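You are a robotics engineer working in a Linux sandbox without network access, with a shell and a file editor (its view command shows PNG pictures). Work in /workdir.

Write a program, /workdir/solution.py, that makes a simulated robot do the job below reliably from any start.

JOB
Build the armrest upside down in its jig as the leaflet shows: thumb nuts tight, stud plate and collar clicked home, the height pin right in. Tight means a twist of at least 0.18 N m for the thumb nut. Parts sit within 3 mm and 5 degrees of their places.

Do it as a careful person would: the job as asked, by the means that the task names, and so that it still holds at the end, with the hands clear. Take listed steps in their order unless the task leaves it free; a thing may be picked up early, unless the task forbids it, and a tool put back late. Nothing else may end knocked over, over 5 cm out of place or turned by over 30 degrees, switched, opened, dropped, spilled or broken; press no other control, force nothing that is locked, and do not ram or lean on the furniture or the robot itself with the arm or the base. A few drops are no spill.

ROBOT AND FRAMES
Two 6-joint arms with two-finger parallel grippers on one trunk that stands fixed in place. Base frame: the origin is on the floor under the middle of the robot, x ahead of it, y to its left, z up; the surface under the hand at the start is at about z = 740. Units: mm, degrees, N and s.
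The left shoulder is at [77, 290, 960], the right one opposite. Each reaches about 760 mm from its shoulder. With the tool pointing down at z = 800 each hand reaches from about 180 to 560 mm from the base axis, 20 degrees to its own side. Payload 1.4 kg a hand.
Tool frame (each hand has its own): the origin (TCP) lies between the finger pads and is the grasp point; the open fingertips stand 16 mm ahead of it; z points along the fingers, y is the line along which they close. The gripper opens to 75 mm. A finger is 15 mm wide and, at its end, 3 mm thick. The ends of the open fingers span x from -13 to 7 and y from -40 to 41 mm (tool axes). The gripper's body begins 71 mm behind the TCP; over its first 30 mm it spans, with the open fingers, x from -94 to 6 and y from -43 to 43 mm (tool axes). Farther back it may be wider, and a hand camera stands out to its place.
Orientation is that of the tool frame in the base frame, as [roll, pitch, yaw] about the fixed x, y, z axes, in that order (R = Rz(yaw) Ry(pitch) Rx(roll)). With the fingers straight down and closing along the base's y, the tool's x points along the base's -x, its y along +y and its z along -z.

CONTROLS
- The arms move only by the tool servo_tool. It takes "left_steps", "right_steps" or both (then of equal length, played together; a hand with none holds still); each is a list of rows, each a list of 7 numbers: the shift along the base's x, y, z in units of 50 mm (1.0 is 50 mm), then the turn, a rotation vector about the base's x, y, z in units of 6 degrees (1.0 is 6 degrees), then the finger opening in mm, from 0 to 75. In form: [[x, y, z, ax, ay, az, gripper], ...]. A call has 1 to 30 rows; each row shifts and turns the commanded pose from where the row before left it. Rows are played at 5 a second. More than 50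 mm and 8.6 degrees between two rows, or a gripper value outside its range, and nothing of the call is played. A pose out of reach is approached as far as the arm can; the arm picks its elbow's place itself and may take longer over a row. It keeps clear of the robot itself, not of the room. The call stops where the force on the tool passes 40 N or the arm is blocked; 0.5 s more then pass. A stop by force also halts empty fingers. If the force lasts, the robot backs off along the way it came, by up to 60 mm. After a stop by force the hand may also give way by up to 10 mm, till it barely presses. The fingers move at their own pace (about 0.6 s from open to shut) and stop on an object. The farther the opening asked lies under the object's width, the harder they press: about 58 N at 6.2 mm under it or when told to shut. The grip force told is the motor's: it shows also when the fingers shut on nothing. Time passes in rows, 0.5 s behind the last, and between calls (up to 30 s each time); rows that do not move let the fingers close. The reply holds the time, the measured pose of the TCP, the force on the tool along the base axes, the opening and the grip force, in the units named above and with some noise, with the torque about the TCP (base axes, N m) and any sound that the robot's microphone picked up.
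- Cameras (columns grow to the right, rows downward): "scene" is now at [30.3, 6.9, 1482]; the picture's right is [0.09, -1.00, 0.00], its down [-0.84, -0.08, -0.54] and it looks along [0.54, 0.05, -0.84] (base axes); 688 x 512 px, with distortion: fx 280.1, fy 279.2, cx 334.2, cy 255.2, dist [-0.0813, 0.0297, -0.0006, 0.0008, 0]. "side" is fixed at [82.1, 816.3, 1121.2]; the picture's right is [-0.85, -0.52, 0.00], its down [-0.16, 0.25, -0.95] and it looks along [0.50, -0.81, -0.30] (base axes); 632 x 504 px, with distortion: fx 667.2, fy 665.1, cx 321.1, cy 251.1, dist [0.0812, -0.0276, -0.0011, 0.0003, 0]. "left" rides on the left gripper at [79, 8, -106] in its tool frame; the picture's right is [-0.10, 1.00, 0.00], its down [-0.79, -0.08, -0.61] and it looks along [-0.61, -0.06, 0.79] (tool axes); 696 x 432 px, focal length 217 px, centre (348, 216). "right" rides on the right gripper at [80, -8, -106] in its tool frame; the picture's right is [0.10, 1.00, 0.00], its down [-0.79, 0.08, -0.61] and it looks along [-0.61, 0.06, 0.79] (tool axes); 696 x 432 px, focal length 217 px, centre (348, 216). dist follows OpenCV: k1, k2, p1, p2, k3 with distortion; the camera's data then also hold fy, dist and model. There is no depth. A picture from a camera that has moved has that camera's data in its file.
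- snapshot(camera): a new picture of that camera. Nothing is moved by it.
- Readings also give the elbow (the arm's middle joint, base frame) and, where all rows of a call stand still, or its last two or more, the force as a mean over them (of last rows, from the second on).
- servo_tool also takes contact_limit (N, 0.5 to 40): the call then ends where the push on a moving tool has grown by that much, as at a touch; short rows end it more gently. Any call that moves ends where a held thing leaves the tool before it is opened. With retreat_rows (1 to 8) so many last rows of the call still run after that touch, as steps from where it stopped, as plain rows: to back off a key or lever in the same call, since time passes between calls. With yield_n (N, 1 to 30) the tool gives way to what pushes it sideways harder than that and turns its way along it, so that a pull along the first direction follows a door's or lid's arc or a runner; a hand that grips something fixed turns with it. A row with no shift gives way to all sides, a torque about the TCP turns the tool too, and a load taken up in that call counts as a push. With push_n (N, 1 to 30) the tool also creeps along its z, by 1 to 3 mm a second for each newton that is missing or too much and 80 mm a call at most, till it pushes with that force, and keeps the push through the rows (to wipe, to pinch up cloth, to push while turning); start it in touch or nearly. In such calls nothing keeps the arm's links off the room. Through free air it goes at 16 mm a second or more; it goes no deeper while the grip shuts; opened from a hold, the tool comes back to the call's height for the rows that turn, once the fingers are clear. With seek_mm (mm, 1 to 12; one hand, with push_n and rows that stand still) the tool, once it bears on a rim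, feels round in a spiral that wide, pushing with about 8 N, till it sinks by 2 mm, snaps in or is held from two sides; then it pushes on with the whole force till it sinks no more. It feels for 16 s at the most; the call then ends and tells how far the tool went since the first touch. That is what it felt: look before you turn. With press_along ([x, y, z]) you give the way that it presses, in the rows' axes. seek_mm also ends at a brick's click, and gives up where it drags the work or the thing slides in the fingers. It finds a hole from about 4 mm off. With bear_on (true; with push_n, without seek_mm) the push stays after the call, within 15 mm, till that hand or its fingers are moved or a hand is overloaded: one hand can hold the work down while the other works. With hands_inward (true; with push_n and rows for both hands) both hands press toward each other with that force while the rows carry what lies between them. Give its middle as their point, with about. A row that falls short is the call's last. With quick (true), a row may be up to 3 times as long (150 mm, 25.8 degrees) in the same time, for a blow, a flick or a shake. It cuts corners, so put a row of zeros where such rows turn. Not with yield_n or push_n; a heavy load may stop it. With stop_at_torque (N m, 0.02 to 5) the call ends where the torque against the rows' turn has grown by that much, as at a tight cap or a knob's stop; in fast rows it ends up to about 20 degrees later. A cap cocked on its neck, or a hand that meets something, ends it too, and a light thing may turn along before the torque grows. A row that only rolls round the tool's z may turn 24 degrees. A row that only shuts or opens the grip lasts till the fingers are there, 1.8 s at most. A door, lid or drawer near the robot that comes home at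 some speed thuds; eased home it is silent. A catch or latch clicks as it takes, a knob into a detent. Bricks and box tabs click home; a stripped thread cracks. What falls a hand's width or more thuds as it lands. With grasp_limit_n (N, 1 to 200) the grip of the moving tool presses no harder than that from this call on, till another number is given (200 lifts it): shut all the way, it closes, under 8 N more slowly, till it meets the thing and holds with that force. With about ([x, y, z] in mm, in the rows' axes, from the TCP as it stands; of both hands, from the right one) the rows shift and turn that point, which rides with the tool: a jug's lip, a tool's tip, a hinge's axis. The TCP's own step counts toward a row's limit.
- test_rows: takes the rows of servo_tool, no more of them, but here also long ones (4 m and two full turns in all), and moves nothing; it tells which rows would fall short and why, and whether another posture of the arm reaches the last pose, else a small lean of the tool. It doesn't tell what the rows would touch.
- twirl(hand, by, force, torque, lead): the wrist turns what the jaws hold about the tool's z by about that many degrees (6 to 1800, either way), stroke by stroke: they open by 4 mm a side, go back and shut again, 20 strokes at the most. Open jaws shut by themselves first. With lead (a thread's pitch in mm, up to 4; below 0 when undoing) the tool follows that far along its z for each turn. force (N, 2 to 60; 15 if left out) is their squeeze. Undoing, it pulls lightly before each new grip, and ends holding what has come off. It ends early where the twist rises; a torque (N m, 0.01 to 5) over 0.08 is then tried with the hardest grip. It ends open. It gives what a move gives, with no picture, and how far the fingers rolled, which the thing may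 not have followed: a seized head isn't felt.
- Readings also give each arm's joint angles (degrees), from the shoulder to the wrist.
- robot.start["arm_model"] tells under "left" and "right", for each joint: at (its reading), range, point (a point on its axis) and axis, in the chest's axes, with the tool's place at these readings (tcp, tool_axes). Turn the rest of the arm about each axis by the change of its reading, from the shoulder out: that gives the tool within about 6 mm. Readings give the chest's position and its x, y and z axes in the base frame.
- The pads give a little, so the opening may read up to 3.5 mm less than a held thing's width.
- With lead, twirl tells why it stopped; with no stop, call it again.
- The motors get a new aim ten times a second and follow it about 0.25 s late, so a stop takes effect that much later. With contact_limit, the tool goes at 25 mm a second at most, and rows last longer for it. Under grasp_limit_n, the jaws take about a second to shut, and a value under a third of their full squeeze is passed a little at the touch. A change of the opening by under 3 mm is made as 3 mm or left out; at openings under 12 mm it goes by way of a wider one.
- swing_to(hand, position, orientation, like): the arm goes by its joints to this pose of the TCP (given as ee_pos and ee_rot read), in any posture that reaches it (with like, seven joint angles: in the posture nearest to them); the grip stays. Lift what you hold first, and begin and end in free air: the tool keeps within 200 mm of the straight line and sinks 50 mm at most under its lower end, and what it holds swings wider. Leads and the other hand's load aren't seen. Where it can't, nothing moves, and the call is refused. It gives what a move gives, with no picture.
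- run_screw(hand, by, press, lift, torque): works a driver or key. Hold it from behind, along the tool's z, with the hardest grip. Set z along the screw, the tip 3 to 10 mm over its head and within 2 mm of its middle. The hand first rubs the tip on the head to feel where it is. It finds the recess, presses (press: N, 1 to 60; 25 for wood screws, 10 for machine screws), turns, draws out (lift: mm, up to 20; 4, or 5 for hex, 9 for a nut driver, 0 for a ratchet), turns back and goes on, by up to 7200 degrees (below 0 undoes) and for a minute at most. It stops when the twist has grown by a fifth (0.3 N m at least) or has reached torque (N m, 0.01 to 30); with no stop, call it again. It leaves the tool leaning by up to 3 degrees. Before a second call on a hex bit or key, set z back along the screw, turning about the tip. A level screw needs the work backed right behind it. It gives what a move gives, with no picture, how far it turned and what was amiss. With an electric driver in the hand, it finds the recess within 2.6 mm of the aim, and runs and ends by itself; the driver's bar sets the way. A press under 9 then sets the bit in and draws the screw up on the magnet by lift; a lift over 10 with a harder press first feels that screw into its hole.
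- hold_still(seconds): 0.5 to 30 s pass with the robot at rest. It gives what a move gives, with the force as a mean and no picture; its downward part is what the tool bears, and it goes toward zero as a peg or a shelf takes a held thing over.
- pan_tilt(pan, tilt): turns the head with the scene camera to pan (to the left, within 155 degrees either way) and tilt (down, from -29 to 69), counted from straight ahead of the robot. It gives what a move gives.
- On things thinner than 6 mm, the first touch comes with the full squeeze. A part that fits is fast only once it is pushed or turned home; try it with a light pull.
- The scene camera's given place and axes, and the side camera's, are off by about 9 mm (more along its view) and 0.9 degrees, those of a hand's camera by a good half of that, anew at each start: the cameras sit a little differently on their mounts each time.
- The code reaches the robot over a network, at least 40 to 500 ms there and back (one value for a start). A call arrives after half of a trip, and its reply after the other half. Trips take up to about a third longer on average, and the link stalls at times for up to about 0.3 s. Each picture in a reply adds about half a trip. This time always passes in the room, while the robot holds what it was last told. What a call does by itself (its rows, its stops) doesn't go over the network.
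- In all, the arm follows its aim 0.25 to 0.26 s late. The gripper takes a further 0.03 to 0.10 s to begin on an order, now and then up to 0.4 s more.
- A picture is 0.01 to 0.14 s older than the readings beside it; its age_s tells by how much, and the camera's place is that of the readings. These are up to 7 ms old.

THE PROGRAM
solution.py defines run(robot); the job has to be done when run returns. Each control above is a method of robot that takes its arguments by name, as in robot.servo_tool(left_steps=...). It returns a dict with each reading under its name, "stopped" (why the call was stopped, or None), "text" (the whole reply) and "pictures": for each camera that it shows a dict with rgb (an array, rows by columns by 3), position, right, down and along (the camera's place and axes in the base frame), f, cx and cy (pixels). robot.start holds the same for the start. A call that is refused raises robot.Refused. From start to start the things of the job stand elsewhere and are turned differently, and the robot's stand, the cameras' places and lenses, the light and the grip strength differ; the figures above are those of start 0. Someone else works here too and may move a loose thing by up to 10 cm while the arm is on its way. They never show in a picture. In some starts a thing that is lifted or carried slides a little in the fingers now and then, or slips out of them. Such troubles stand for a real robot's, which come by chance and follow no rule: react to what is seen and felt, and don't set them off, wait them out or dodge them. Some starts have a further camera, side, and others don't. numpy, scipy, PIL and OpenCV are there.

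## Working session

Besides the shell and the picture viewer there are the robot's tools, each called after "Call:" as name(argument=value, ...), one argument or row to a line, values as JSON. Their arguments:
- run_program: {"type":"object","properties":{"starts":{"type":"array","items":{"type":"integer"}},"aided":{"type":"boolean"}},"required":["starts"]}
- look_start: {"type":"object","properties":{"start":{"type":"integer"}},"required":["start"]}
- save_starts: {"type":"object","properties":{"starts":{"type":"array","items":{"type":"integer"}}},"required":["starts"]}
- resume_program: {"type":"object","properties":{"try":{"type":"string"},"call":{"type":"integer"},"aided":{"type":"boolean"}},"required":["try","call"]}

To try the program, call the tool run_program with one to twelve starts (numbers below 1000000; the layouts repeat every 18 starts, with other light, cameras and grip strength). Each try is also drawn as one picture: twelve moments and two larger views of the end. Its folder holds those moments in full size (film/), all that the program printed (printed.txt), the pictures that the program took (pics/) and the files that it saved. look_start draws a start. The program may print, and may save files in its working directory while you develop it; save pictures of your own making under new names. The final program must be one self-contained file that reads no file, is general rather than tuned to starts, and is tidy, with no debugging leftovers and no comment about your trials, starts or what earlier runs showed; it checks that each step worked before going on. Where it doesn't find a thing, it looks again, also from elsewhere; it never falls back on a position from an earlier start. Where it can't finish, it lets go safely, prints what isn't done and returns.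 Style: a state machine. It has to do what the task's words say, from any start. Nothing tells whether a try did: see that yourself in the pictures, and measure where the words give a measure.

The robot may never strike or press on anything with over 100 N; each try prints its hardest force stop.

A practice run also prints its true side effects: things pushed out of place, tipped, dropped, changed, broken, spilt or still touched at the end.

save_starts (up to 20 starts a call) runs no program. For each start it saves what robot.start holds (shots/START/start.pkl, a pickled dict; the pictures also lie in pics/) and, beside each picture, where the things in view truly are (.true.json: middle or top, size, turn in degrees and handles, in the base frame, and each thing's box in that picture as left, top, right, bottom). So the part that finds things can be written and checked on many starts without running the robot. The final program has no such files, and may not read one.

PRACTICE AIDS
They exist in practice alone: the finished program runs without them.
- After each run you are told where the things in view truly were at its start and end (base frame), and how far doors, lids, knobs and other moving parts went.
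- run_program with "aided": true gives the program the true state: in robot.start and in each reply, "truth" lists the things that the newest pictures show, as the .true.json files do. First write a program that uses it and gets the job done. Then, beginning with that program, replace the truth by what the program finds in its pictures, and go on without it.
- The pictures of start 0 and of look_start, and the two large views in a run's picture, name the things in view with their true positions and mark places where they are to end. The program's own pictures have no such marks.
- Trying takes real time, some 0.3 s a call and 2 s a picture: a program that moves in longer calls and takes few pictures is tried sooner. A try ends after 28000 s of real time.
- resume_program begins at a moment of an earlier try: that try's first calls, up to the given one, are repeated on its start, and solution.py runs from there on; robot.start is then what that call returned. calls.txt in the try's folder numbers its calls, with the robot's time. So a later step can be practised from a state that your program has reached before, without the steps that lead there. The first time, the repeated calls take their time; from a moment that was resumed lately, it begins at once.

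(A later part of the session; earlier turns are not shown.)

```bash
cd /workdir; cat src/30_vision.py src/40_world.py
```

```text
# ---------------------------------------------------------------- pictures

def spread(mm, degrees):
    """Covariance of a pose from its standard deviations."""
    return np.diag(np.r_[np.broadcast_to(mm, 3), np.broadcast_to(degrees, 3)].astype(float) ** 2)


def upright_spread(pose, across, up, lean, yaw):
    """Covariance, in a pose's own axes, of deviations given along and about the bench's axes."""
    back = np.kron(np.eye(2), pose[:3, :3].T)
    return back @ spread((across, across, up), (lean, lean, yaw)) @ back.T


def slip_spread(hold, mm, degrees):
    """Covariance, in a held part's own axes, of its sliding and turning between the finger pads."""
    back = inv(shift(z=-6) @ hold)
    adjoint = np.kron(np.eye(2), back[:3, :3])
    adjoint[:3, 3:] = np.radians(np.cross(back[:3, 3], back[:3, :3].T).T)
    return adjoint @ spread((mm, 0.2 + 0.1 * mm, mm), (0.25 * degrees, degrees, 0.25 * degrees)) @ adjoint.T


def camera_pose(picture):
    """The camera's pose in the base frame as the picture gives it."""
    u, _, v = np.linalg.svd(np.c_[picture["right"], picture["down"], picture["along"]])
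    return frame(u @ v, picture["position"])


class Node:
    """An uncertain pose; its covariance is in its own axes."""

    def __init__(self, pose, cov=None):
        self.pose = pose
        self.cov = cov


def chain_pose(chain):
    pose = np.eye(4)
    for node in chain:
        pose = pose @ node.pose
    return pose


class Body:
    """A shape at the end of a chain of nodes."""

    emphasis = None  # a weight for each edge sample, if some are known to show better than others

    def __init__(self, shape, chain, trust=1.0, blur=0.0):
        self.shape, self.chain = shape, chain
        self.trust = trust  # weight of its edges in a fit; 0 for something that is only in the way
        self.blur = blur  # mm by which it is taken larger when it hides other things

    @property
    def pose(self):
        return chain_pose(self.chain)


class View:
    """A picture, the chain of nodes to its camera, and the bodies that stood in it."""

    def __init__(self, picture, chain, bodies=()):
        self.chain, self.bodies = chain, list(bodies)
        self.focal = np.array([picture["f"], picture.get("fy", picture["f"])], float)
        self.middle = np.array([picture["cx"], picture["cy"]], float) - 0.5
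        self.rgb = np.asarray(picture["rgb"])[..., :3]
        self.size = np.array(self.rgb.shape[1::-1])
        if "dist" in picture:
            lens = np.array([[self.focal[0], 0, self.middle[0]], [0, self.focal[1], self.middle[1]], [0, 0, 1]])
            maps = cv2.initUndistortRectifyMap(lens, np.array(picture["dist"], float), None, lens,
                                               tuple(self.size), cv2.CV_32FC1)
            self.rgb = cv2.remap(self.rgb, *maps, cv2.INTER_CUBIC, borderMode=cv2.BORDER_REPLICATE)
        self.smooth = cv2.GaussianBlur(self.rgb.astype(np.float32), (0, 0), 0.6)

    @property
    def pose(self):
        return chain_pose(self.chain)

    def without(self, parts):
        """The same picture with some parts only in the way."""
        view, doubtful = copy.copy(self), [part.body for part in parts]
        view.bodies = [Body(body.shape, body.chain, 0, 1) if body in doubtful else body for body in self.bodies]
        return view

    def pixels(self, seen):
        """Pixels of points given in the camera's axes."""
        return seen[..., :2] / np.maximum(seen[..., 2:], 1.0) * self.focal + self.middle

    def project(self, points):
        return self.pixels(carry(inv(self.pose), points))

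    def inside(self, pixels, margin=3):
        return np.all((pixels > margin) & (pixels < self.size - 1 - margin), -1)

    def on_plane(self, pixels, height):
        """Where the rays through pixels meet a level plane."""
        pose = self.pose
        rays = np.c_[(np.atleast_2d(pixels) - self.middle) / self.focal, np.ones(len(np.atleast_2d(pixels)))]
        rays = rays @ pose[:3, :3].T
        return pose[:3, 3] + rays * ((height - pose[2, 3]) / np.minimum(rays[:, 2], -1e-3))[:, None]

    def hidden(self, points, skip=None):
        """Which points (world frame) the bodies hide."""
        eye = self.pose[:3, 3]
        hidden = np.zeros(len(points), bool)
        for body in self.bodies:
            if body is not skip and not hidden.all():
                back = inv(body.pose)
                todo = np.flatnonzero(~hidden)
                hidden[todo] = body.shape.hides(carry(back, points[todo]), carry(back, [eye])[0], body.blur - 0.2)
        return hidden

    def outline(self, body, spacing=3.0):
        """Numbers and weights of the body's edge samples that show in this picture."""
        shape, local = body.shape, inv(self.pose) @ body.pose
        eye = inv(local)[:3, 3]
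        index = shape.facing(eye)
        seen = carry(local, shape.points[index])
        pixels = self.pixels(seen)
        tip = self.pixels(seen + shape.tangent[index] @ local[:3, :3].T * shape.length[index, None])
        drawn = np.linalg.norm(tip - pixels, axis=1) * ((seen[:, 2] > 20) & self.inside(pixels))
        total = np.floor(np.cumsum(np.minimum(drawn, spacing)) / spacing)
        keep = np.diff(total, prepend=0) > 0
        index, weight = index[keep], np.maximum(drawn[keep], spacing)
        keep = ~shape.hides(shape.points[index], eye)
        index, weight = index[keep], weight[keep]
        keep = ~self.hidden(carry(body.pose, shape.points[index]), skip=body)
        return index[keep], np.minimum(weight[keep], 6.0) * (1 if body.emphasis is None else body.emphasis[index[keep]])

    def contrast(self, pixels, normals, reach):
        """Strength of the edges met along each normal, at whole pixels from -reach to reach."""
        steps = np.arange(-reach - 0.5, reach + 1)
        line = pixels[:, None] + steps[:, None] * normals[:, None]
        across = np.c_[-normals[:, 1], normals[:, 0]][:, None]
        colour = sum(cv2.remap(self.smooth, (line + k * across).astype(np.float32), None, cv2.INTER_LINEAR,
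                               borderMode=cv2.BORDER_REPLICATE) for k in (-1.3, 0, 1.3)) / 3
        change = np.diff(colour, axis=1)
        grey = change.mean(2, keepdims=True)
        slope = np.sqrt(grey[..., 0] ** 2 + 2.0 * np.mean((change - grey) ** 2, 2))
        level = colour.mean(2)
        level = np.minimum.reduce([np.roll(level, k, 1) for k in (-2, -1, 0, 1)])[:, :-1]
        return slope, 1.0 + 0.02 * level


class Match:
    """The edges found near one body's outline in one picture."""

    def __init__(self, view, body, reach, spacing=3.0):
        self.view, self.body, self.reach = view, body, reach
        self.index, self.weight = view.outline(body, spacing)
        if not len(self.index):
            return
        local = inv(view.pose) @ body.pose
        seen = carry(local, body.shape.points[self.index])
        self.pixels = view.pixels(seen)
        scale = view.focal[0] / np.linalg.norm(seen, axis=1)
        self.worth = self.weight * body.trust / (np.maximum(25, 30 * scale) * (0.42 ** 2 + (0.2 * scale) ** 2))
        along = unit(view.pixels(seen + 0.1 * body.shape.tangent[self.index] @ local[:3, :3].T) - self.pixels)
        self.normals = np.c_[along[:, 1], -along[:, 0]]
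        slope, noise = view.contrast(self.pixels, self.normals, reach + 1)
        before, here, after = slope[:, :-2], slope[:, 1:-1], slope[:, 2:]
        peak = (here >= before) & (here > after)
        self.place = np.arange(-reach, reach + 1) + peak * 0.5 * (before - after) / np.minimum(before - 2 * here + after, -1e-6)
        ratio = (here / noise[:, 1:-1]) ** 2
        self.strength = peak * ratio / (ratio + 2.0) * np.minimum(1, 0.5 + here / (cv2.dilate(here, np.ones((1, 7))) + 1e-6)) ** 2

    def linear(self):
        """Offsets of the outline along the normals since matching, and their derivatives by node."""
        view, body = self.view, self.body
        back = inv(view.pose)
        seen = carry(back @ body.pose, body.shape.points[self.index])
        offset = np.sum((view.pixels(seen) - self.pixels) * self.normals, 1)
        scaled = self.normals * view.focal / seen[:, 2:]
        self.push = np.c_[scaled, -np.sum(scaled * seen[:, :2], 1) / seen[:, 2]]
        slopes = {}
        for chain, other, sign in ((body.chain, view.chain, 1), (view.chain, body.chain, -1)):
            pose = back
            for node in chain:
                pose = pose @ node.pose
                if node not in other:
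                    moment = np.radians(np.cross(seen - pose[:3, 3], self.push))
                    slopes[node] = sign * np.c_[self.push @ pose[:3, :3], moment @ pose[:3, :3]]
        return offset, slopes

    def nearest(self, offset, width):
        """For each sample the miss to the likeliest edge, and how much that edge counts."""
        miss = self.place - offset[:, None]
        vote = self.strength * np.exp(-0.5 * (miss / width) ** 2)
        best = vote.argmax(1)[:, None]
        return np.take_along_axis(miss, best, 1)[:, 0], np.take_along_axis(vote, best, 1)[:, 0]

    def field(self, width):
        """The best vote at every whole offset, less what any offset would get."""
        grid = np.arange(-self.reach, self.reach + 1)
        vote = self.strength.copy()
        for k in range(1, int(2.5 * width) + 1):
            faded = self.strength * np.exp(-0.5 * (k / width) ** 2)
            vote[:, k:] = np.maximum(vote[:, k:], faded[:, :-k])
            vote[:, :-k] = np.maximum(vote[:, :-k], faded[:, k:])
        return (vote - vote.mean(1, keepdims=True)) * (np.abs(grid) < self.reach)


class Fit:
    """Adjusts some nodes until the outlines of the bodies lie on the edges in the pictures."""

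    def __init__(self, views, nodes):
        self.views, self.nodes = views, list(nodes)
        self.prior = [node.pose.copy() for node in self.nodes]
        self.prior_cov = np.zeros((6 * len(self.nodes),) * 2)
        for k, node in enumerate(self.nodes):
            self.prior_cov[6 * k:6 * k + 6, 6 * k:6 * k + 6] = node.cov
        self.prior_info = np.linalg.inv(self.prior_cov)
        self.cov = self.prior_cov

    def matches(self, reach, spacing=3.0):
        free = set(self.nodes)
        found = [Match(view, body, reach, spacing) for view in self.views for body in view.bodies
                 if body.trust and free & (set(view.chain) ^ set(body.chain))]
        return [match for match in found if len(match.index)]

    def jacobian(self, match):
        offset, slopes = match.linear()
        return offset, np.hstack([slopes.get(node, np.zeros((len(offset), 6))) for node in self.nodes])

    def strain(self):
        return np.concatenate([to_twist(inv(prior) @ node.pose) for prior, node in zip(self.prior, self.nodes)])

    def apply(self, step):
        for node, twist in zip(self.nodes, step.reshape(-1, 6)):
            node.pose = node.pose @ from_twist(twist)

    def capture(self, reach, tries=1500):
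        """Random search within the priors, for outlines that may be many pixels off."""
        matches = self.matches(reach, spacing=8.0)
        if not matches:
            return
        slopes = np.vstack([self.jacobian(match)[1] for match in matches]).astype(np.float32)
        weight = np.concatenate([match.weight * match.body.trust for match in matches]).astype(np.float32)
        first = np.arange(len(weight)) * (2 * reach + 1) + reach
        dice, strain = np.random.default_rng(0), self.strain()
        root = np.linalg.cholesky(self.prior_cov)
        cloud = dice.standard_normal((tries, len(root))) @ root.T * dice.uniform(0.3, 1.3, (tries, 1))
        for width in np.geomspace(max(reach / 7, 1.5), 1.2, 6):
            field = np.vstack([match.field(width) for match in matches]).astype(np.float32).ravel()
            offsets = np.clip(np.rint(cloud.astype(np.float32) @ slopes.T), -reach, reach).astype(np.int32)
            total = cloud + strain
            score = field[first + offsets] @ weight - 4 * np.sum(total @ self.prior_info * total, 1)
            best = cloud[np.argsort(-score)[:tries // 30]]
            pick = dice.integers(len(best), size=(3, tries // 2))
            cloud = np.vstack([best, best[pick[0] // 3] + dice.uniform(0.1, 0.7, (tries // 2, 1)) * (best[pick[1]] - best[pick[2]])])
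        self.apply(best[0])

    def settle(self, rounds=((5, (2.5, 1.8, 1.3)), (3, (1.2, 0.9, 0.8)))):
        """Gauss-Newton steps; each round looks for the edges anew within its reach."""
        for reach, widths in rounds:
            matches = self.matches(reach)
            for width in widths:
                info = self.prior_info.copy()
                pull = -self.prior_info @ self.strain()
                for match in matches:
                    offset, slopes = self.jacobian(match)
                    miss, vote = match.nearest(offset, width)
                    weight = vote * match.worth
                    info += slopes.T @ (weight[:, None] * slopes)
                    pull += slopes.T @ (weight * miss)
                self.cov = np.linalg.inv(info)
                self.apply(self.cov @ pull)
        return self

    def cov_of(self, node):
        k = 6 * self.nodes.index(node)
        return self.cov[k:k + 6, k:k + 6]


def support(views, body):
    """Pixels of the body's outline that show in the views, and the share of them that lies on edges."""
    shown = found = 0.0
    for view in views:
        match = Match(view, body, 3)
        if len(match.index):
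            shown += match.weight.sum()
            found += match.weight @ match.nearest(np.zeros(len(match.index)), 0.8)[1]
    return shown, found / max(shown, 1.0)
# ---------------------------------------------------------------- what is known of the bench

class Probe:
    """Something that rides with the tool, ready to be tested against other bodies."""

    def __init__(self, points, height):
        self.points, self.height = points, height
        self.middle = (points.min(0) + points.max(0)) / 2
        self.radius = np.linalg.norm(points - self.middle, axis=1).max()

    @classmethod
    def of_hand(cls, side, gap):
        return cls(hand_points(side, gap), lambda points, limit: hand_height(side, gap, points, limit))

    @classmethod
    def of_shape(cls, shape, pose=np.eye(4)):
        return cls(carry(pose, shape.cloud), lambda points, limit: shape.height(carry(inv(pose), points), limit))

    def clearance(self, poses, bodies, limit=20.0):
        """The least distance to the bodies at each pose, up to a limit."""
        least = np.full(len(poses), float(limit))
        for body in bodies:
            shape, local = body.shape, inv(body.pose) @ poses
            middles = carry(local, [self.middle])[:, 0]
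            near = np.flatnonzero(shape.height(middles, self.radius + limit) < self.radius + limit)
            for first in range(0, len(near), 48):
                some = near[first:first + 48]
                least[some] = np.minimum(least[some], shape.height(carry(local[some], self.points), limit).min(1))
                reach = np.linalg.norm(shape.cloud - middles[some, None], axis=2) < self.radius + limit
                cloud = shape.cloud[reach.any(0)]
                if len(cloud):
                    least[some] = np.minimum(least[some], self.height(carry(inv(local[some]), cloud), limit).min(1))
        return least


class Part:
    """One loose part; it has a body while it is known where it lies."""

    def __init__(self, kind):
        self.kind = kind
        self.body = None
        self.seated = False
        self.traces = []  # poses near which it is to be sought while it has no body

    @property
    def node(self):
        return self.body.chain[-1]

    @property
    def pose(self):
        return self.body.pose

    @property
    def middle(self):
        return carry(self.pose, [self.kind.shape.centre])[0]

    def put(self, pose, cov):
        self.body = Body(self.kind.shape, [Node(pose, cov)])

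    def lose(self, *traces):
        self.traces = ([self.pose] if self.body else []) + list(traces)
        self.body, self.seated = None, False


class World:
    """The bench with all that stands on it, in the bench frame."""

    def __init__(self, base, leaflet):
        self.base = base
        self.bench = Body(BENCH, [])
        self.rests = Body(RESTS, [], trust=0, blur=1)
        self.room = Body(ROOM, [])
        self.stand = Body(STAND, [Node(base)], trust=0, blur=8)
        self.leaflet = Body(LEAFLET, [Node(leaflet)], trust=0, blur=3)
        self.unknown = []
        self.parts = [Part(kind) for kind in KINDS]

    def doubt(self, spots, height):
        """Keeps the arms off a stretch of the bench on which something may lie."""
        low, high = spots.min(0) - 40, spots.max(0) + 40
        self.unknown = [Body(Shape([box((low[0], high[0]), (low[1], high[1]), (0, height))], step=2000), [])]

    def lying(self, but=()):
        return [part for part in self.parts if part.body and part not in but]

    def in_sight(self):
        return [self.bench, self.rests, self.leaflet, self.stand] + [part.body for part in self.lying()]

    def obstacles(self, but=()):
        return ([self.room, self.bench, self.rests, self.leaflet, self.stand] + self.unknown
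                + [part.body for part in self.lying(but)])


def log_colour(rgb):
    return np.log(np.asarray(rgb, np.float32) + 4)


def find_bench(picture):
    """The world with the robot's base and the leaflet in their places, from a scene picture."""
    camera = Node(camera_pose(picture), spread(9, 1))
    view, cell, half = View(picture, [camera]), 8.0, 60
    ground = grid(np.arange(-500, 1500, cell), np.arange(-1200, 1200, cell), TABLE_HEIGHT + BOARD).reshape(250, 300, 3)
    colour = log_colour(view.smooth)
    warmth = cv2.remap(colour[..., 0] - colour[..., 2], view.project(ground).astype(np.float32), None,
                       cv2.INTER_LINEAR, borderMode=cv2.BORDER_REPLICATE)
    warmth = np.clip(warmth, *np.percentile(warmth, (5, 99))).astype(np.float32)
    patch = grid(*2 * [np.arange(-half, half + 1) * cell], BOARD / 2).reshape(2 * half + 1, 2 * half + 1, 3)
    best = []
    for yaw in np.arange(-90, 91, 3.0):
        height = BENCH.height(patch @ rot(Z, yaw), 60)
        wood, around = height <= 0, (height > 4) & (height < 50)
        template = wood / wood.sum() - around / around.sum()
        score = cv2.matchTemplate(warmth, template.astype(np.float32), cv2.TM_CCORR)
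        middles = ground[half:-half, half:-half]
        score -= np.maximum(np.linalg.norm(middles[..., :2], axis=2) - 650, 0) * 1e-3
        i, j = np.unravel_index(score.argmax(), score.shape)
        best.append((score[i, j], yaw, *middles[i, j, :2]))
    _, yaw, x, y = max(best)
    bench = Node(frame(rot(Z, yaw), (x, y, TABLE_HEIGHT)), spread((8, 8, 0.01), (0.01, 0.01, 2)))
    view.bodies = [Body(BENCH, [bench])]
    fit = Fit([view], [camera, bench])
    fit.capture(8)
    fit.settle()
    if support([view], view.bodies[0])[1] < 0.3:
        return None
    places = grid(np.arange(130, 281, 8), np.arange(-180, 181, 6), np.arange(-12, 13, 3))
    poses = bench.pose @ frame(rot(Z, places[:, 2]), places * [1, 1, 0])
    leaflet = Node(poses[Evidence(view).score(LEAFLET, poses, 0).argmax()], spread((8, 8, 0.1), (0.05, 0.05, 2)))
    view.bodies = [Body(LEAFLET, [leaflet])]
    Fit([view], [leaflet]).settle()
    return World(inv(bench.pose), inv(bench.pose) @ leaflet.pose)
```

```bash
cd /workdir; cat src/50_arm.py
```

```text
# ---------------------------------------------------------------- one arm with its camera

class Trouble(Exception):
    """Something went otherwise than planned; the step is to be looked at anew."""


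class Missing(Trouble):
    """A part is not where it was thought to be."""

    def __init__(self, part):
        super().__init__(f"the {part.kind.name} is not where it was")
        self.part = part


class Dropped(Trouble):
    """The held part has left the fingers."""

    def __init__(self, arm):
        super().__init__(f"the {arm.held.kind.name} has slipped out of the fingers")
        arm.held.body = None
        arm.held.lose(*(arm.pose @ inv(arm.read) @ straight(arm.before, arm.read, np.linspace(1, 0, 5)) @ arm.hold.pose))
        arm.held = arm.hold = None


class Calibration:
    """Learns from pictures of the bench how the true pose of a tool differs from its reading."""

    SWAYS = [(30.0, np.inf, 1.2, 0.25), (8.0, 4.0, 0.5, 0.12)]  # reach in joint degrees and in pictures, mm, degrees
    JITTER = spread(0.2, 0.05)
    PLAY = np.array([0.14, 0.05, 0.03, 0.03, 0.02, 0.02])

    def __init__(self, side):
        self.side = side
        self.joints, self.rows, self.misses, self.noises, self.times = [], [], [], [], []
        self.weights = np.zeros(self.features(np.zeros(6), np.zeros(6)).shape[1])
        self.count = 0

    def features(self, joints, slack):
        """Twists of the tool for one standard deviation of each cause: the stand, zero points, flex, play, mount."""
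        pose, slopes = tool_pose(self.side, joints), joint_slopes(self.side, joints)
        back = np.swapaxes(pose[..., :3, :3], -1, -2)
        axes = np.broadcast_to(np.eye(3), back.shape)
        load = np.einsum("...k,...kj->...j", pose[..., 2, :3], slopes[..., :3, :]) / [9, 8, 6, 4, 3, 3]
        return np.concatenate([
            np.concatenate([back, 0 * back], -2) * [9, 9, 3],
            twist_of_turns(pose, np.array([500, 0, TABLE_HEIGHT]), axes) * [0.2, 0.2, 1.0],
            slopes * [0.6, 1.3, 1.3, 2.3, 1.5, 2.5],
            slopes * load[..., None, :] * 0.8,
            slopes * slack[..., None, :] * 0.05,
            np.broadcast_to(np.sqrt(spread(1.0, 0.35)), slopes.shape)], -1)

    def sway(self, joints, time):
        """Covariance of the unexplained rest with that of each sample (..., samples, 6)."""
        far = np.sum(((joints[..., None, :] - np.array(self.joints)) * [1, 1, 1, 0.7, 0.7, 0.4]) ** 2, -1)
        age = np.abs(np.asarray(time)[..., None] - np.array(self.times))
        return sum(np.exp(-0.5 * far / reach ** 2 - age / memory)[..., None] * np.diag(spread(mm, degrees))
                   for reach, memory, mm, degrees in self.SWAYS)

    def play(self, joints, slack):
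        return (joint_slopes(self.side, joints) @ (slack * self.PLAY)[..., None])[..., 0]

    def learn(self, joints, slack, miss, noise):
        samples = self.joints, self.rows, self.misses, self.noises, self.times
        new = joints, self.features(joints, slack), miss - self.play(joints, slack), noise + self.JITTER, self.count
        for kept, value in zip(samples, new):
            kept.append(value)
            if len(kept) > 70:
                del kept[12]
        self.count += 1
        n, rows = len(self.joints), np.vstack(self.rows)
        cov = np.einsum("ijk,kl->ikjl", self.sway(np.array(self.joints), self.times), np.eye(6))
        cov[np.arange(n), :, np.arange(n)] += self.noises
        self.info = np.linalg.inv(cov.reshape(6 * n, 6 * n) + rows @ rows.T)
        self.pulls = (self.info @ np.concatenate(self.misses)).reshape(n, 6)
        self.weights = rows.T @ self.pulls.ravel()

    def miss(self, joints, slack):
        """The twist from the read pose to the true one."""
        miss = self.features(joints, slack) @ self.weights + self.play(joints, slack)
        return miss + np.sum(self.sway(joints, self.count - 0.5) * self.pulls, -2) if self.joints else miss

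    def doubt(self, joints, slack):
        row = self.features(joints, slack)
        cov = row @ row.T + self.JITTER + sum(spread(mm, degrees) for _, _, mm, degrees in self.SWAYS)
        if self.joints:
            shared = row @ np.vstack(self.rows).T + np.hstack([np.diag(s) for s in self.sway(joints, self.count - 0.5)])
            cov = cov - shared @ self.info @ shared.T
        return cov


def steps_between(poses):
    """Shifts and turns (base axes) that lead from each pose to the next."""
    turns = Rotation.from_matrix(poses[1:, :3, :3] @ np.swapaxes(poses[:-1, :3, :3], 1, 2))
    return np.c_[np.diff(poses[:, :3, 3], axis=0), turns.as_rotvec(degrees=True)]


def straight(start, end, shares):
    """Poses along the straight way between two poses."""
    return start @ from_twist(np.asarray(shares)[:, None] * to_twist(inv(start) @ end))


def eased(count):
    """Shares of a way for so many rows, with a gentle start and end."""
    weights = np.minimum(np.minimum(np.arange(1, count + 1), np.arange(count, 0, -1)), 2.5)
    return np.r_[0, np.cumsum(weights)] / weights.sum()


class Arm:
    """Moves one arm to true poses in the bench frame, and looks with its camera."""

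    HOME = {"left": np.array([25, -5, 112, 73, 0, 0.0]), "right": np.array([-5, -15, 115, 73, 0, 0.0])}
    MARGIN = 11.0
    RUN_UP = np.array([0.6, 0.8, 1.0, 1.0, 1.0, 1.5])  # degrees that take up the friction and play of each joint

    def __init__(self, robot, side):
        self.robot, self.side = robot, side
        self.world = self.other = None
        self.calibration = Calibration(side)
        self.dice = np.random.default_rng(1)
        self.mount = self.held = self.hold = self.shown = self.emphasis = self.view = None
        self.order, self.pinch, self.clicks = 75.0, 0.0, 0
        self.slack, self.joints = np.zeros(6), joints_of(side, robot.start)
        self.note(robot.start)
        self.before = self.read

    # ------------------------------------------------ readings

    def note(self, reply):
        self.reply = reply
        self.gap = reply[self.side + "_finger_gap"]
        self.read = pose_of(self.side, reply)
        self.note_joints(solve_joints(self.side, self.read)[0])

    def note_joints(self, joints):
        """The links lag behind the motors by the play of the gears."""
        self.slack = np.clip(self.slack - (joints - self.joints) / 0.15, -1, 1)
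        self.joints = joints

    @property
    def pose(self):
        return self.world.base @ self.read @ from_twist(self.calibration.miss(self.joints, self.slack))

    def pose_at(self, joints):
        return self.world.base @ tool_pose(self.side, joints) @ from_twist(self.calibration.miss(joints, 0 * joints))

    def aim(self, poses):
        """The readings at which the tool is truly at these poses, their joints, and the room to the limits."""
        wanted = inv(self.world.base) @ poses
        joints, room = solve_joints(self.side, wanted)
        for _ in range(2):
            read = wanted @ inv(from_twist(self.calibration.miss(joints, 0 * joints)))
            joints, room = solve_joints(self.side, read)
        return read, joints, room

    def roughly(self, poses):
        """The readings for many poses, with only the arm's usual miss allowed for."""
        usual = np.array([-SIDES[self.side] * 10, 45, 70, 50, 0, 0.0])
        read = tool_pose(self.side, usual)
        return along(read[:3, :3] @ self.calibration.miss(usual, 0 * usual)[:3], -1, inv(self.world.base) @ poses)

    def reaches(self, poses):
        """Joints and room for many poses; those far out of reach are not worked out exactly."""
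        joints, room = solve_joints(self.side, inv(self.world.base) @ poses)
        close = np.flatnonzero(room > -22)
        for first in range(0, len(close), 1000):
            some = close[first:first + 1000]
            _, joints[some], room[some] = self.aim(poses[some])
        return joints, room

    # ------------------------------------------------ room to move

    def balls(self, joints):
        centres, radii = link_balls(self.side, joints)
        hand = carry(tool_pose(self.side, joints), [(-44, 0, -110), (-40, 0, -55), (-5, 0, -10), (80, 0, -115)])
        return carry(self.world.base, np.concatenate([centres, hand], -2)), np.r_[radii, 55, 70, 50, 35]

    def link_room(self, joints, limit=20.0, alone=False):
        """How far the links keep from the bench and the other arm, and the hand from its own arm."""
        centres, radii = self.balls(joints)
        room = np.full(len(joints), float(limit))
        for body in self.world.obstacles(but=[self.held]):
            height = body.shape.height(carry(inv(body.pose), centres[:, 2:-4]), 70 + limit) - radii[2:-4]
            room = np.minimum(room, height.min(1))
        others, other_radii = self.other.balls(self.HOME[self.other.side] if alone else self.other.joints)
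        between = np.linalg.norm(centres[:, :, None] - others, axis=3) - radii[:, None] - other_radii
        own = np.linalg.norm(centres[:, -4:, None] - centres[:, None, :8], axis=3) - radii[-4:, None] - radii[:8]
        return np.minimum(room, np.minimum(between.min((1, 2)) - 10, own.min((1, 2))))

    def free_room(self, joints, limit=20.0):
        """How far arm, hand and load keep from everything at these joints."""
        poses, bodies = self.pose_at(joints), self.world.obstacles(but=[self.held])
        room = np.minimum(self.link_room(joints, limit),
                          Probe.of_hand(self.side, self.gap).clearance(poses, bodies, limit))
        if self.held:
            load = Probe.of_shape(self.held.kind.shape, self.hold.pose)
            centres, radii = self.balls(joints)
            own = load.height(carry(inv(poses), centres[:, :11]), 70 + limit) - radii[:11]
            room = np.minimum(room, np.minimum(load.clearance(poses, bodies, limit), own.min(1)))
        return room

    def sweep(self, start, end):
        """About how many millimetres the hand and its load move between two sets of joints."""
        return np.linalg.norm((end - start) * [8, 8, 7, 4.5, 3.5, 2.5], axis=-1)

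    def route(self, goal):
        """Joints through which the arm gets to a goal without coming near anything."""
        start = self.joints
        ends = np.minimum(self.free_room(np.array([start, goal])), self.MARGIN) - 0.5

        def free(a, b):
            joints = np.linspace(a, b, int(self.sweep(a, b) / 12) + 2)
            need = np.minimum(ends[0] + 0.08 * self.sweep(start, joints), ends[1] + 0.08 * self.sweep(goal, joints))
            need = np.minimum(need, self.MARGIN)
            return all((self.free_room(joints[k::3], self.MARGIN) >= need[k::3]).all() for k in range(min(3, len(joints))))

        if free(start, goal):
            return [goal]
        trees = [[start]], [[goal]]
        for attempt in range(50):
            share = np.clip(self.dice.uniform(-0.3, 1.3, (12, 1)), 0, 1)
            vias = start + share * (goal - start) + self.dice.uniform(0.3, 1.6, (12, 1)) * [0, -8, 0, 4, 0, 0]
            vias += self.dice.normal(size=(12, 6)) * [5, 8, 10, 10, 10, 15] * self.dice.uniform(0, 0.6 + attempt / 10, (12, 1))
            vias = np.clip(vias, JOINT_RANGE[:, 0] + [6, 6, 28, 3, 12, 3], JOINT_RANGE[:, 1] - [6, 6, 15, 3, 12, 3])
            vias = vias[self.free_room(vias) > self.MARGIN + 3]
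            for via in sorted(vias, key=lambda via: self.sweep(start, via) + self.sweep(via, goal))[:4]:
                joined = []
                for tree in trees:
                    nearest = min(tree, key=lambda way: self.sweep(way[-1], via))
                    way = next((way + [via] for way in (tree[0], nearest)[:len(tree)] if free(way[-1], via)), None)
                    if way:
                        tree.append(way)
                        joined.append(way)
                if len(joined) == 2:
                    return joined[0][1:] + joined[1][-2::-1]
        raise Trouble(f"the {self.side} arm finds no free way")

    # ------------------------------------------------ moves

    def play(self, steps, **options):
        """Plays shifts and turns (base axes, mm and degrees); tells why they were stopped, if they were."""
        rows = np.c_[np.asarray(steps, float) / [50, 50, 50, 6, 6, 6], np.full(len(steps), self.order)].tolist()
        for first in range(0, len(rows), 30):
            self.before = self.read
            self.note(self.robot.servo_tool(**{self.side + "_steps": rows[first:first + 30]}, **options))
            self.clicks += "snap" in self.reply["text"] or "click" in self.reply["text"]
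            if self.held and self.order == 0 and self.gap < 0.5 * self.pinch:
                raise Dropped(self)
            if self.reply["stopped"]:
                break
        return self.reply["stopped"]

    def press(self, way, newtons, seconds, **options):
        """Creeps in a direction of the bench frame until the tool pushes with a force."""
        way = self.world.base[:3, :3].T @ way
        return self.play(np.zeros((int(5 * seconds), 6)), push_n=newtons, press_along=way.tolist(), **options)

    def swing(self, way):
        """Moves through some sets of joints."""
        corners = np.array([self.joints] + list(way))
        lengths = np.r_[0, np.cumsum(self.sweep(corners[:-1], corners[1:]) + 1e-6)]
        most = np.array([36, 8.0] if self.held is None else [28, 7.0])
        for count in range(1, 400):
            joints = np.array([np.interp(eased(count) * lengths[-1], lengths, column) for column in corners.T]).T
            steps = steps_between(tool_pose(self.side, joints))
            if (np.linalg.norm(steps.reshape(-1, 2, 3), axis=2) < most).all():
                break
        slack = self.slack
        stopped = self.play(steps)
        if stopped:
            raise Trouble(f"the {self.side} arm was stopped on its way: {stopped}")
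        reached = self.joints
        self.slack, self.joints = slack, joints[0]
        for passed in joints[1:]:
            self.note_joints(passed)
        self.joints = reached
        if apart(self.read, tool_pose(self.side, corners[-1]))[0] > 25:
            raise Trouble(f"the {self.side} arm fell short")

    def travel(self, goal):
        self.swing(self.route(goal))

    def go_home(self):
        if self.sweep(self.joints, self.HOME[self.side]) > 40:
            self.travel(self.HOME[self.side])

    def line(self, pose, pace=15.0, gain=1.0, **options):
        """Moves straight to a true pose, by at most so many millimetres a row."""
        read = self.reading_for(pose)
        distance, angle = apart(self.read, read)
        count = int(max(distance / pace, angle / min(pace / 2, 6))) + 1
        return self.play(steps_between(straight(self.read, read, gain * eased(count + (count > 2)))), **options)

    def land(self, pose, out, beyond=0.0):
        """Comes to a pose from a little way out, each joint from one side, so that friction and play act alike each time."""
        wanted, top = self.aim(along(out, np.array([0.0, 10]), pose))[1]
        sides = np.where(top - wanted < -0.1, -1, 1)
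        tops = top + np.outer([1, 0.5, 0], sides * np.maximum(self.RUN_UP - np.abs(top - wanted), 0))
        room = self.free_room(tops, 3)
        top = tops[np.argmax(room >= room[2] - 0.5)]
        read, way = self.reading_for(pose, sides), self.world.base[:3, :3].T @ out
        miss = read[:3, 3] - self.read[:3, 3]
        chance = np.clip(0.4 * (miss - way * (miss @ way)), -0.4, 0.4) + way * np.clip(0.6 * miss @ way, -1, 1)
        read = along(chance, -1, read)
        peak = tool_pose(self.side, top + solve_joints(self.side, read)[0] - wanted)
        rising = straight(self.read, peak, eased(int(max(np.divide(apart(self.read, peak), (14, 5)))) + 1))
        heights = np.r_[np.linspace(7.5, -beyond, 4 + int(beyond / 2.5)), -beyond]
        falling = straight(peak, along(way, heights[0], read), np.arange(4) / 4)
        stopped = self.play(steps_between(np.concatenate([rising, falling, along(way, heights, read)])))
        if stopped:
            raise Trouble(f"the {self.side} hand was stopped: {stopped}")
        self.slack = np.clip(self.slack + (top - wanted) / 0.15, -1, 1)

    def reading_for(self, pose, slack=None):
        """The reading at which the tool is truly at a pose, come to straight from here or with the play given."""
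        wanted, joints, play = inv(self.world.base) @ pose, self.joints, self.slack
        for _ in range(3):
            read = wanted @ inv(from_twist(self.calibration.miss(joints, play)))
            joints, room = solve_joints(self.side, read)
            play = np.clip(self.slack - (joints - self.joints) / 0.15, -1, 1) if slack is None else slack
        if room < -3:
            raise Trouble(f"the {self.side} arm does not reach that far")
        return read

    def arrive(self, pose, within=1.5, tries=4, pace=15.0):
        """Moves straight to a pose and makes up for what friction and sag hold back."""
        for attempt in range(tries):
            distance, angle = apart(self.pose, pose)
            if max(distance, 1.5 * angle) < within:
                break
            stopped = self.line(pose, pace, gain=1.0 if distance > 3 else 0.75)
            if stopped:
                raise Trouble(f"the {self.side} hand was stopped: {stopped}")

    def grip(self, opening, **options):
        self.order = float(np.clip(opening, 0, 75))
        self.play(np.zeros((1, 6)), **options)

    # ------------------------------------------------ the camera

    def snapshot(self):
        return self.robot.snapshot(camera=self.side)["pictures"][self.side]

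    def hand_bodies(self, tool, trust=0.0):
        return ([Body(FINGERS[sign], [tool, Node(shift(y=sign * self.gap / 2))], trust, 0.9 * (trust == 0)) for sign in (1, -1)]
                + [Body(PALM_SHAPE, [tool], 0, 1)])

    def find_mount(self):
        """Finds from the fingers' outlines where the camera truly sits on the hand."""
        tool, views = Node(np.eye(4)), []
        mount = Node(None, spread(4.5, 0.3))
        for opening in (30, 75):
            self.grip(opening)
            self.play(np.zeros((2, 6)))
            picture = self.snapshot()
            views.append(View(picture, [tool, mount], self.hand_bodies(tool, trust=1.0)))
        mount.pose = inv(self.read) @ camera_pose(picture)
        fit = Fit(views, [mount])
        fit.capture(30)
        fit.capture(8)
        fit.settle()
        self.mount = Node(mount.pose)
        self.lens = views[0]
        return min(support([view], finger)[1] for view in views for finger in view.bodies[:2]) > 0.4

    def look(self, loose=(), pressed=False):
        """Takes a picture, places the hand and the loose parts by it, and returns it if the bench fits."""
        picture = self.snapshot()
        start, doubt = self.pose, self.calibration.doubt(self.joints, self.slack) + pressed * spread(2, 0.5)
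        tool = Node(start)
        bodies = [body for body in self.world.in_sight() if not self.held or body is not self.held.body]
        view = View(picture, [tool, self.mount], bodies + self.hand_bodies(tool) + self.other.as_seen())
        if self.held:
            self.held.body = Body(self.held.kind.shape, [tool, self.hold], trust=0, blur=1)
            view.bodies.append(self.held.body)
        nodes = [part.node for part in loose]
        before = [node.pose for node in nodes]
        for widen in (1.5, 5.0):
            tool.pose, tool.cov = start, doubt * widen ** 2
            for node, pose in zip(nodes, before):
                node.pose = pose
            fit = Fit([view], [tool] + nodes)
            Fit([view.without(loose)], [tool]).capture(int(np.clip(3.5 * np.sqrt(np.trace(tool.cov)), 6, 44)))
            for node in nodes:
                if np.trace(node.cov) > 1.5:
                    Fit([view], [node]).capture(int(np.clip(2.5 * np.sqrt(np.trace(node.cov)), 6, 30)))
            fit.settle()
            counts = np.array([support([view], body) for body in view.bodies if body.trust])
            view.quality = counts[:, 0] @ counts[:, 1] / max(counts[:, 0].sum(), 1)
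            if view.quality > 0.42 and counts[:, 0].sum() > 400:
                break
        else:
            for node, pose in zip(nodes, before):
                node.pose = pose
            tool.pose, view.quality = start, 0
        self.view = view
        if not view.quality:
            return None
        for node in nodes:
            node.cov = fit.cov_of(node) + upright_spread(node.pose, 0.2, 0.02, 0.02, 0.2)
        tool.cov = fit.cov_of(tool)
        if not pressed:
            self.calibration.learn(self.joints, self.slack, to_twist(inv(self.world.base @ self.read) @ tool.pose), tool.cov)
        return view

    def with_load(self, node):
        """The last picture with the held part at a node in the tool's frame, and that part's body."""
        view = copy.copy(self.view)
        body = Body(self.held.kind.shape, [view.chain[0], node])
        body.emphasis = self.emphasis
        view.bodies = [other for other in view.bodies if other is not self.held.body] + [body]
        return view, body

    def hold_seen(self, start, mm, degrees):
        """Where the last picture shows the held part, searched from a pose; with the share of edges that fit."""
        node = Node(start, slip_spread(start, mm, degrees))
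        view, body = self.with_load(node)
        fit = Fit([view], [node])
        if mm > 1.5:
            fit.capture(int(min(4 * mm, 36)))
        fit.settle()
        return node.pose, support([view], body)[1]

    def note_edges(self):
        """Remembers which edges of the held part the camera makes out."""
        match = Match(*self.with_load(Node(self.shown)), 3, spacing=0.01)
        share = 0.35
        if self.emphasis is None:
            self.emphasis, share = np.full(len(self.held.kind.shape.points), 0.4), 0.9
        if len(match.index):
            votes = match.nearest(np.zeros(len(match.index)), 0.8)[1]
            self.emphasis[match.index] += share * (0.05 + votes - self.emphasis[match.index])

    def as_seen(self):
        """The hand as a thing in the way of the other camera."""
        return [Body(BODY_ROOM[self.side], [Node(self.pose)], 0, 25)]

    def shows(self, cameras, points):
        """How well cameras (n) would show points (m): pixels a millimetre, 0 behind the hand or outside."""
        mask = np.ones(self.lens.size[::-1], np.uint8)
        for body in self.hand_bodies(Node(np.eye(4))) + ([Body(self.held.kind.shape, [self.hold])] if self.held else []):
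            for solid in body.shape.solids:
                corners = self.lens.pixels(carry(inv(self.mount.pose) @ body.pose, solid.points))
                cv2.fillConvexPoly(mask, cv2.convexHull(np.clip(corners, -3000, 3000).astype(np.int32)), 0)
        mask = cv2.erode(mask, np.ones((17, 17)), borderValue=0)
        seen = carry(inv(cameras), points)
        pixels = np.clip(self.lens.pixels(seen), 0, self.lens.size - 1).astype(int)
        return mask[pixels[..., 1], pixels[..., 0]] * (seen[..., 2] > 30) * self.lens.focal[0] / np.linalg.norm(seen, axis=-1)

    def viewpoints(self, targets, distances, count=5000):
        """Random free joints from which the camera looks down on one of the targets, with the camera's poses."""
        uniform = self.dice.uniform
        ray = unit(np.c_[uniform(-0.7, 0.7, count), uniform(-0.7, -0.15, count), np.ones(count)])
        across = unit(np.cross(Y, ray))
        sight = rot(Z, uniform(0, 360, count)) @ rot(Y, 180 - np.degrees(np.arccos(uniform(0.5, 1, count))))
        turn = sight @ rot(Z, uniform(0, 360, count)) @ np.stack([across, np.cross(ray, across), ray], 1)
        cameras = frame(turn, targets[self.dice.integers(len(targets), size=count)] - sight[..., 2] * uniform(*distances, (count, 1)))
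        joints, room = self.reaches(cameras @ inv(self.mount.pose))
        easy = (room > 7) & (np.abs(joints[:, 4]) < 70) & (joints[:, 2] < 155) & (joints[:, 3] > -55)
        easy = np.flatnonzero(easy)[:700]
        easy = easy[self.free_room(joints[easy], self.MARGIN + 6) > self.MARGIN + 5]
        return joints[easy], cameras[easy]

    def visit_best(self, joints, worth):
        """Goes to the worthiest of some viewpoints that it finds a way to; tells whether there was one."""
        for k in np.argsort(-worth)[:min(5, np.sum(worth > 0))]:
            try:
                self.travel(joints[k])
                return True
            except Trouble:
                continue
        return False
```

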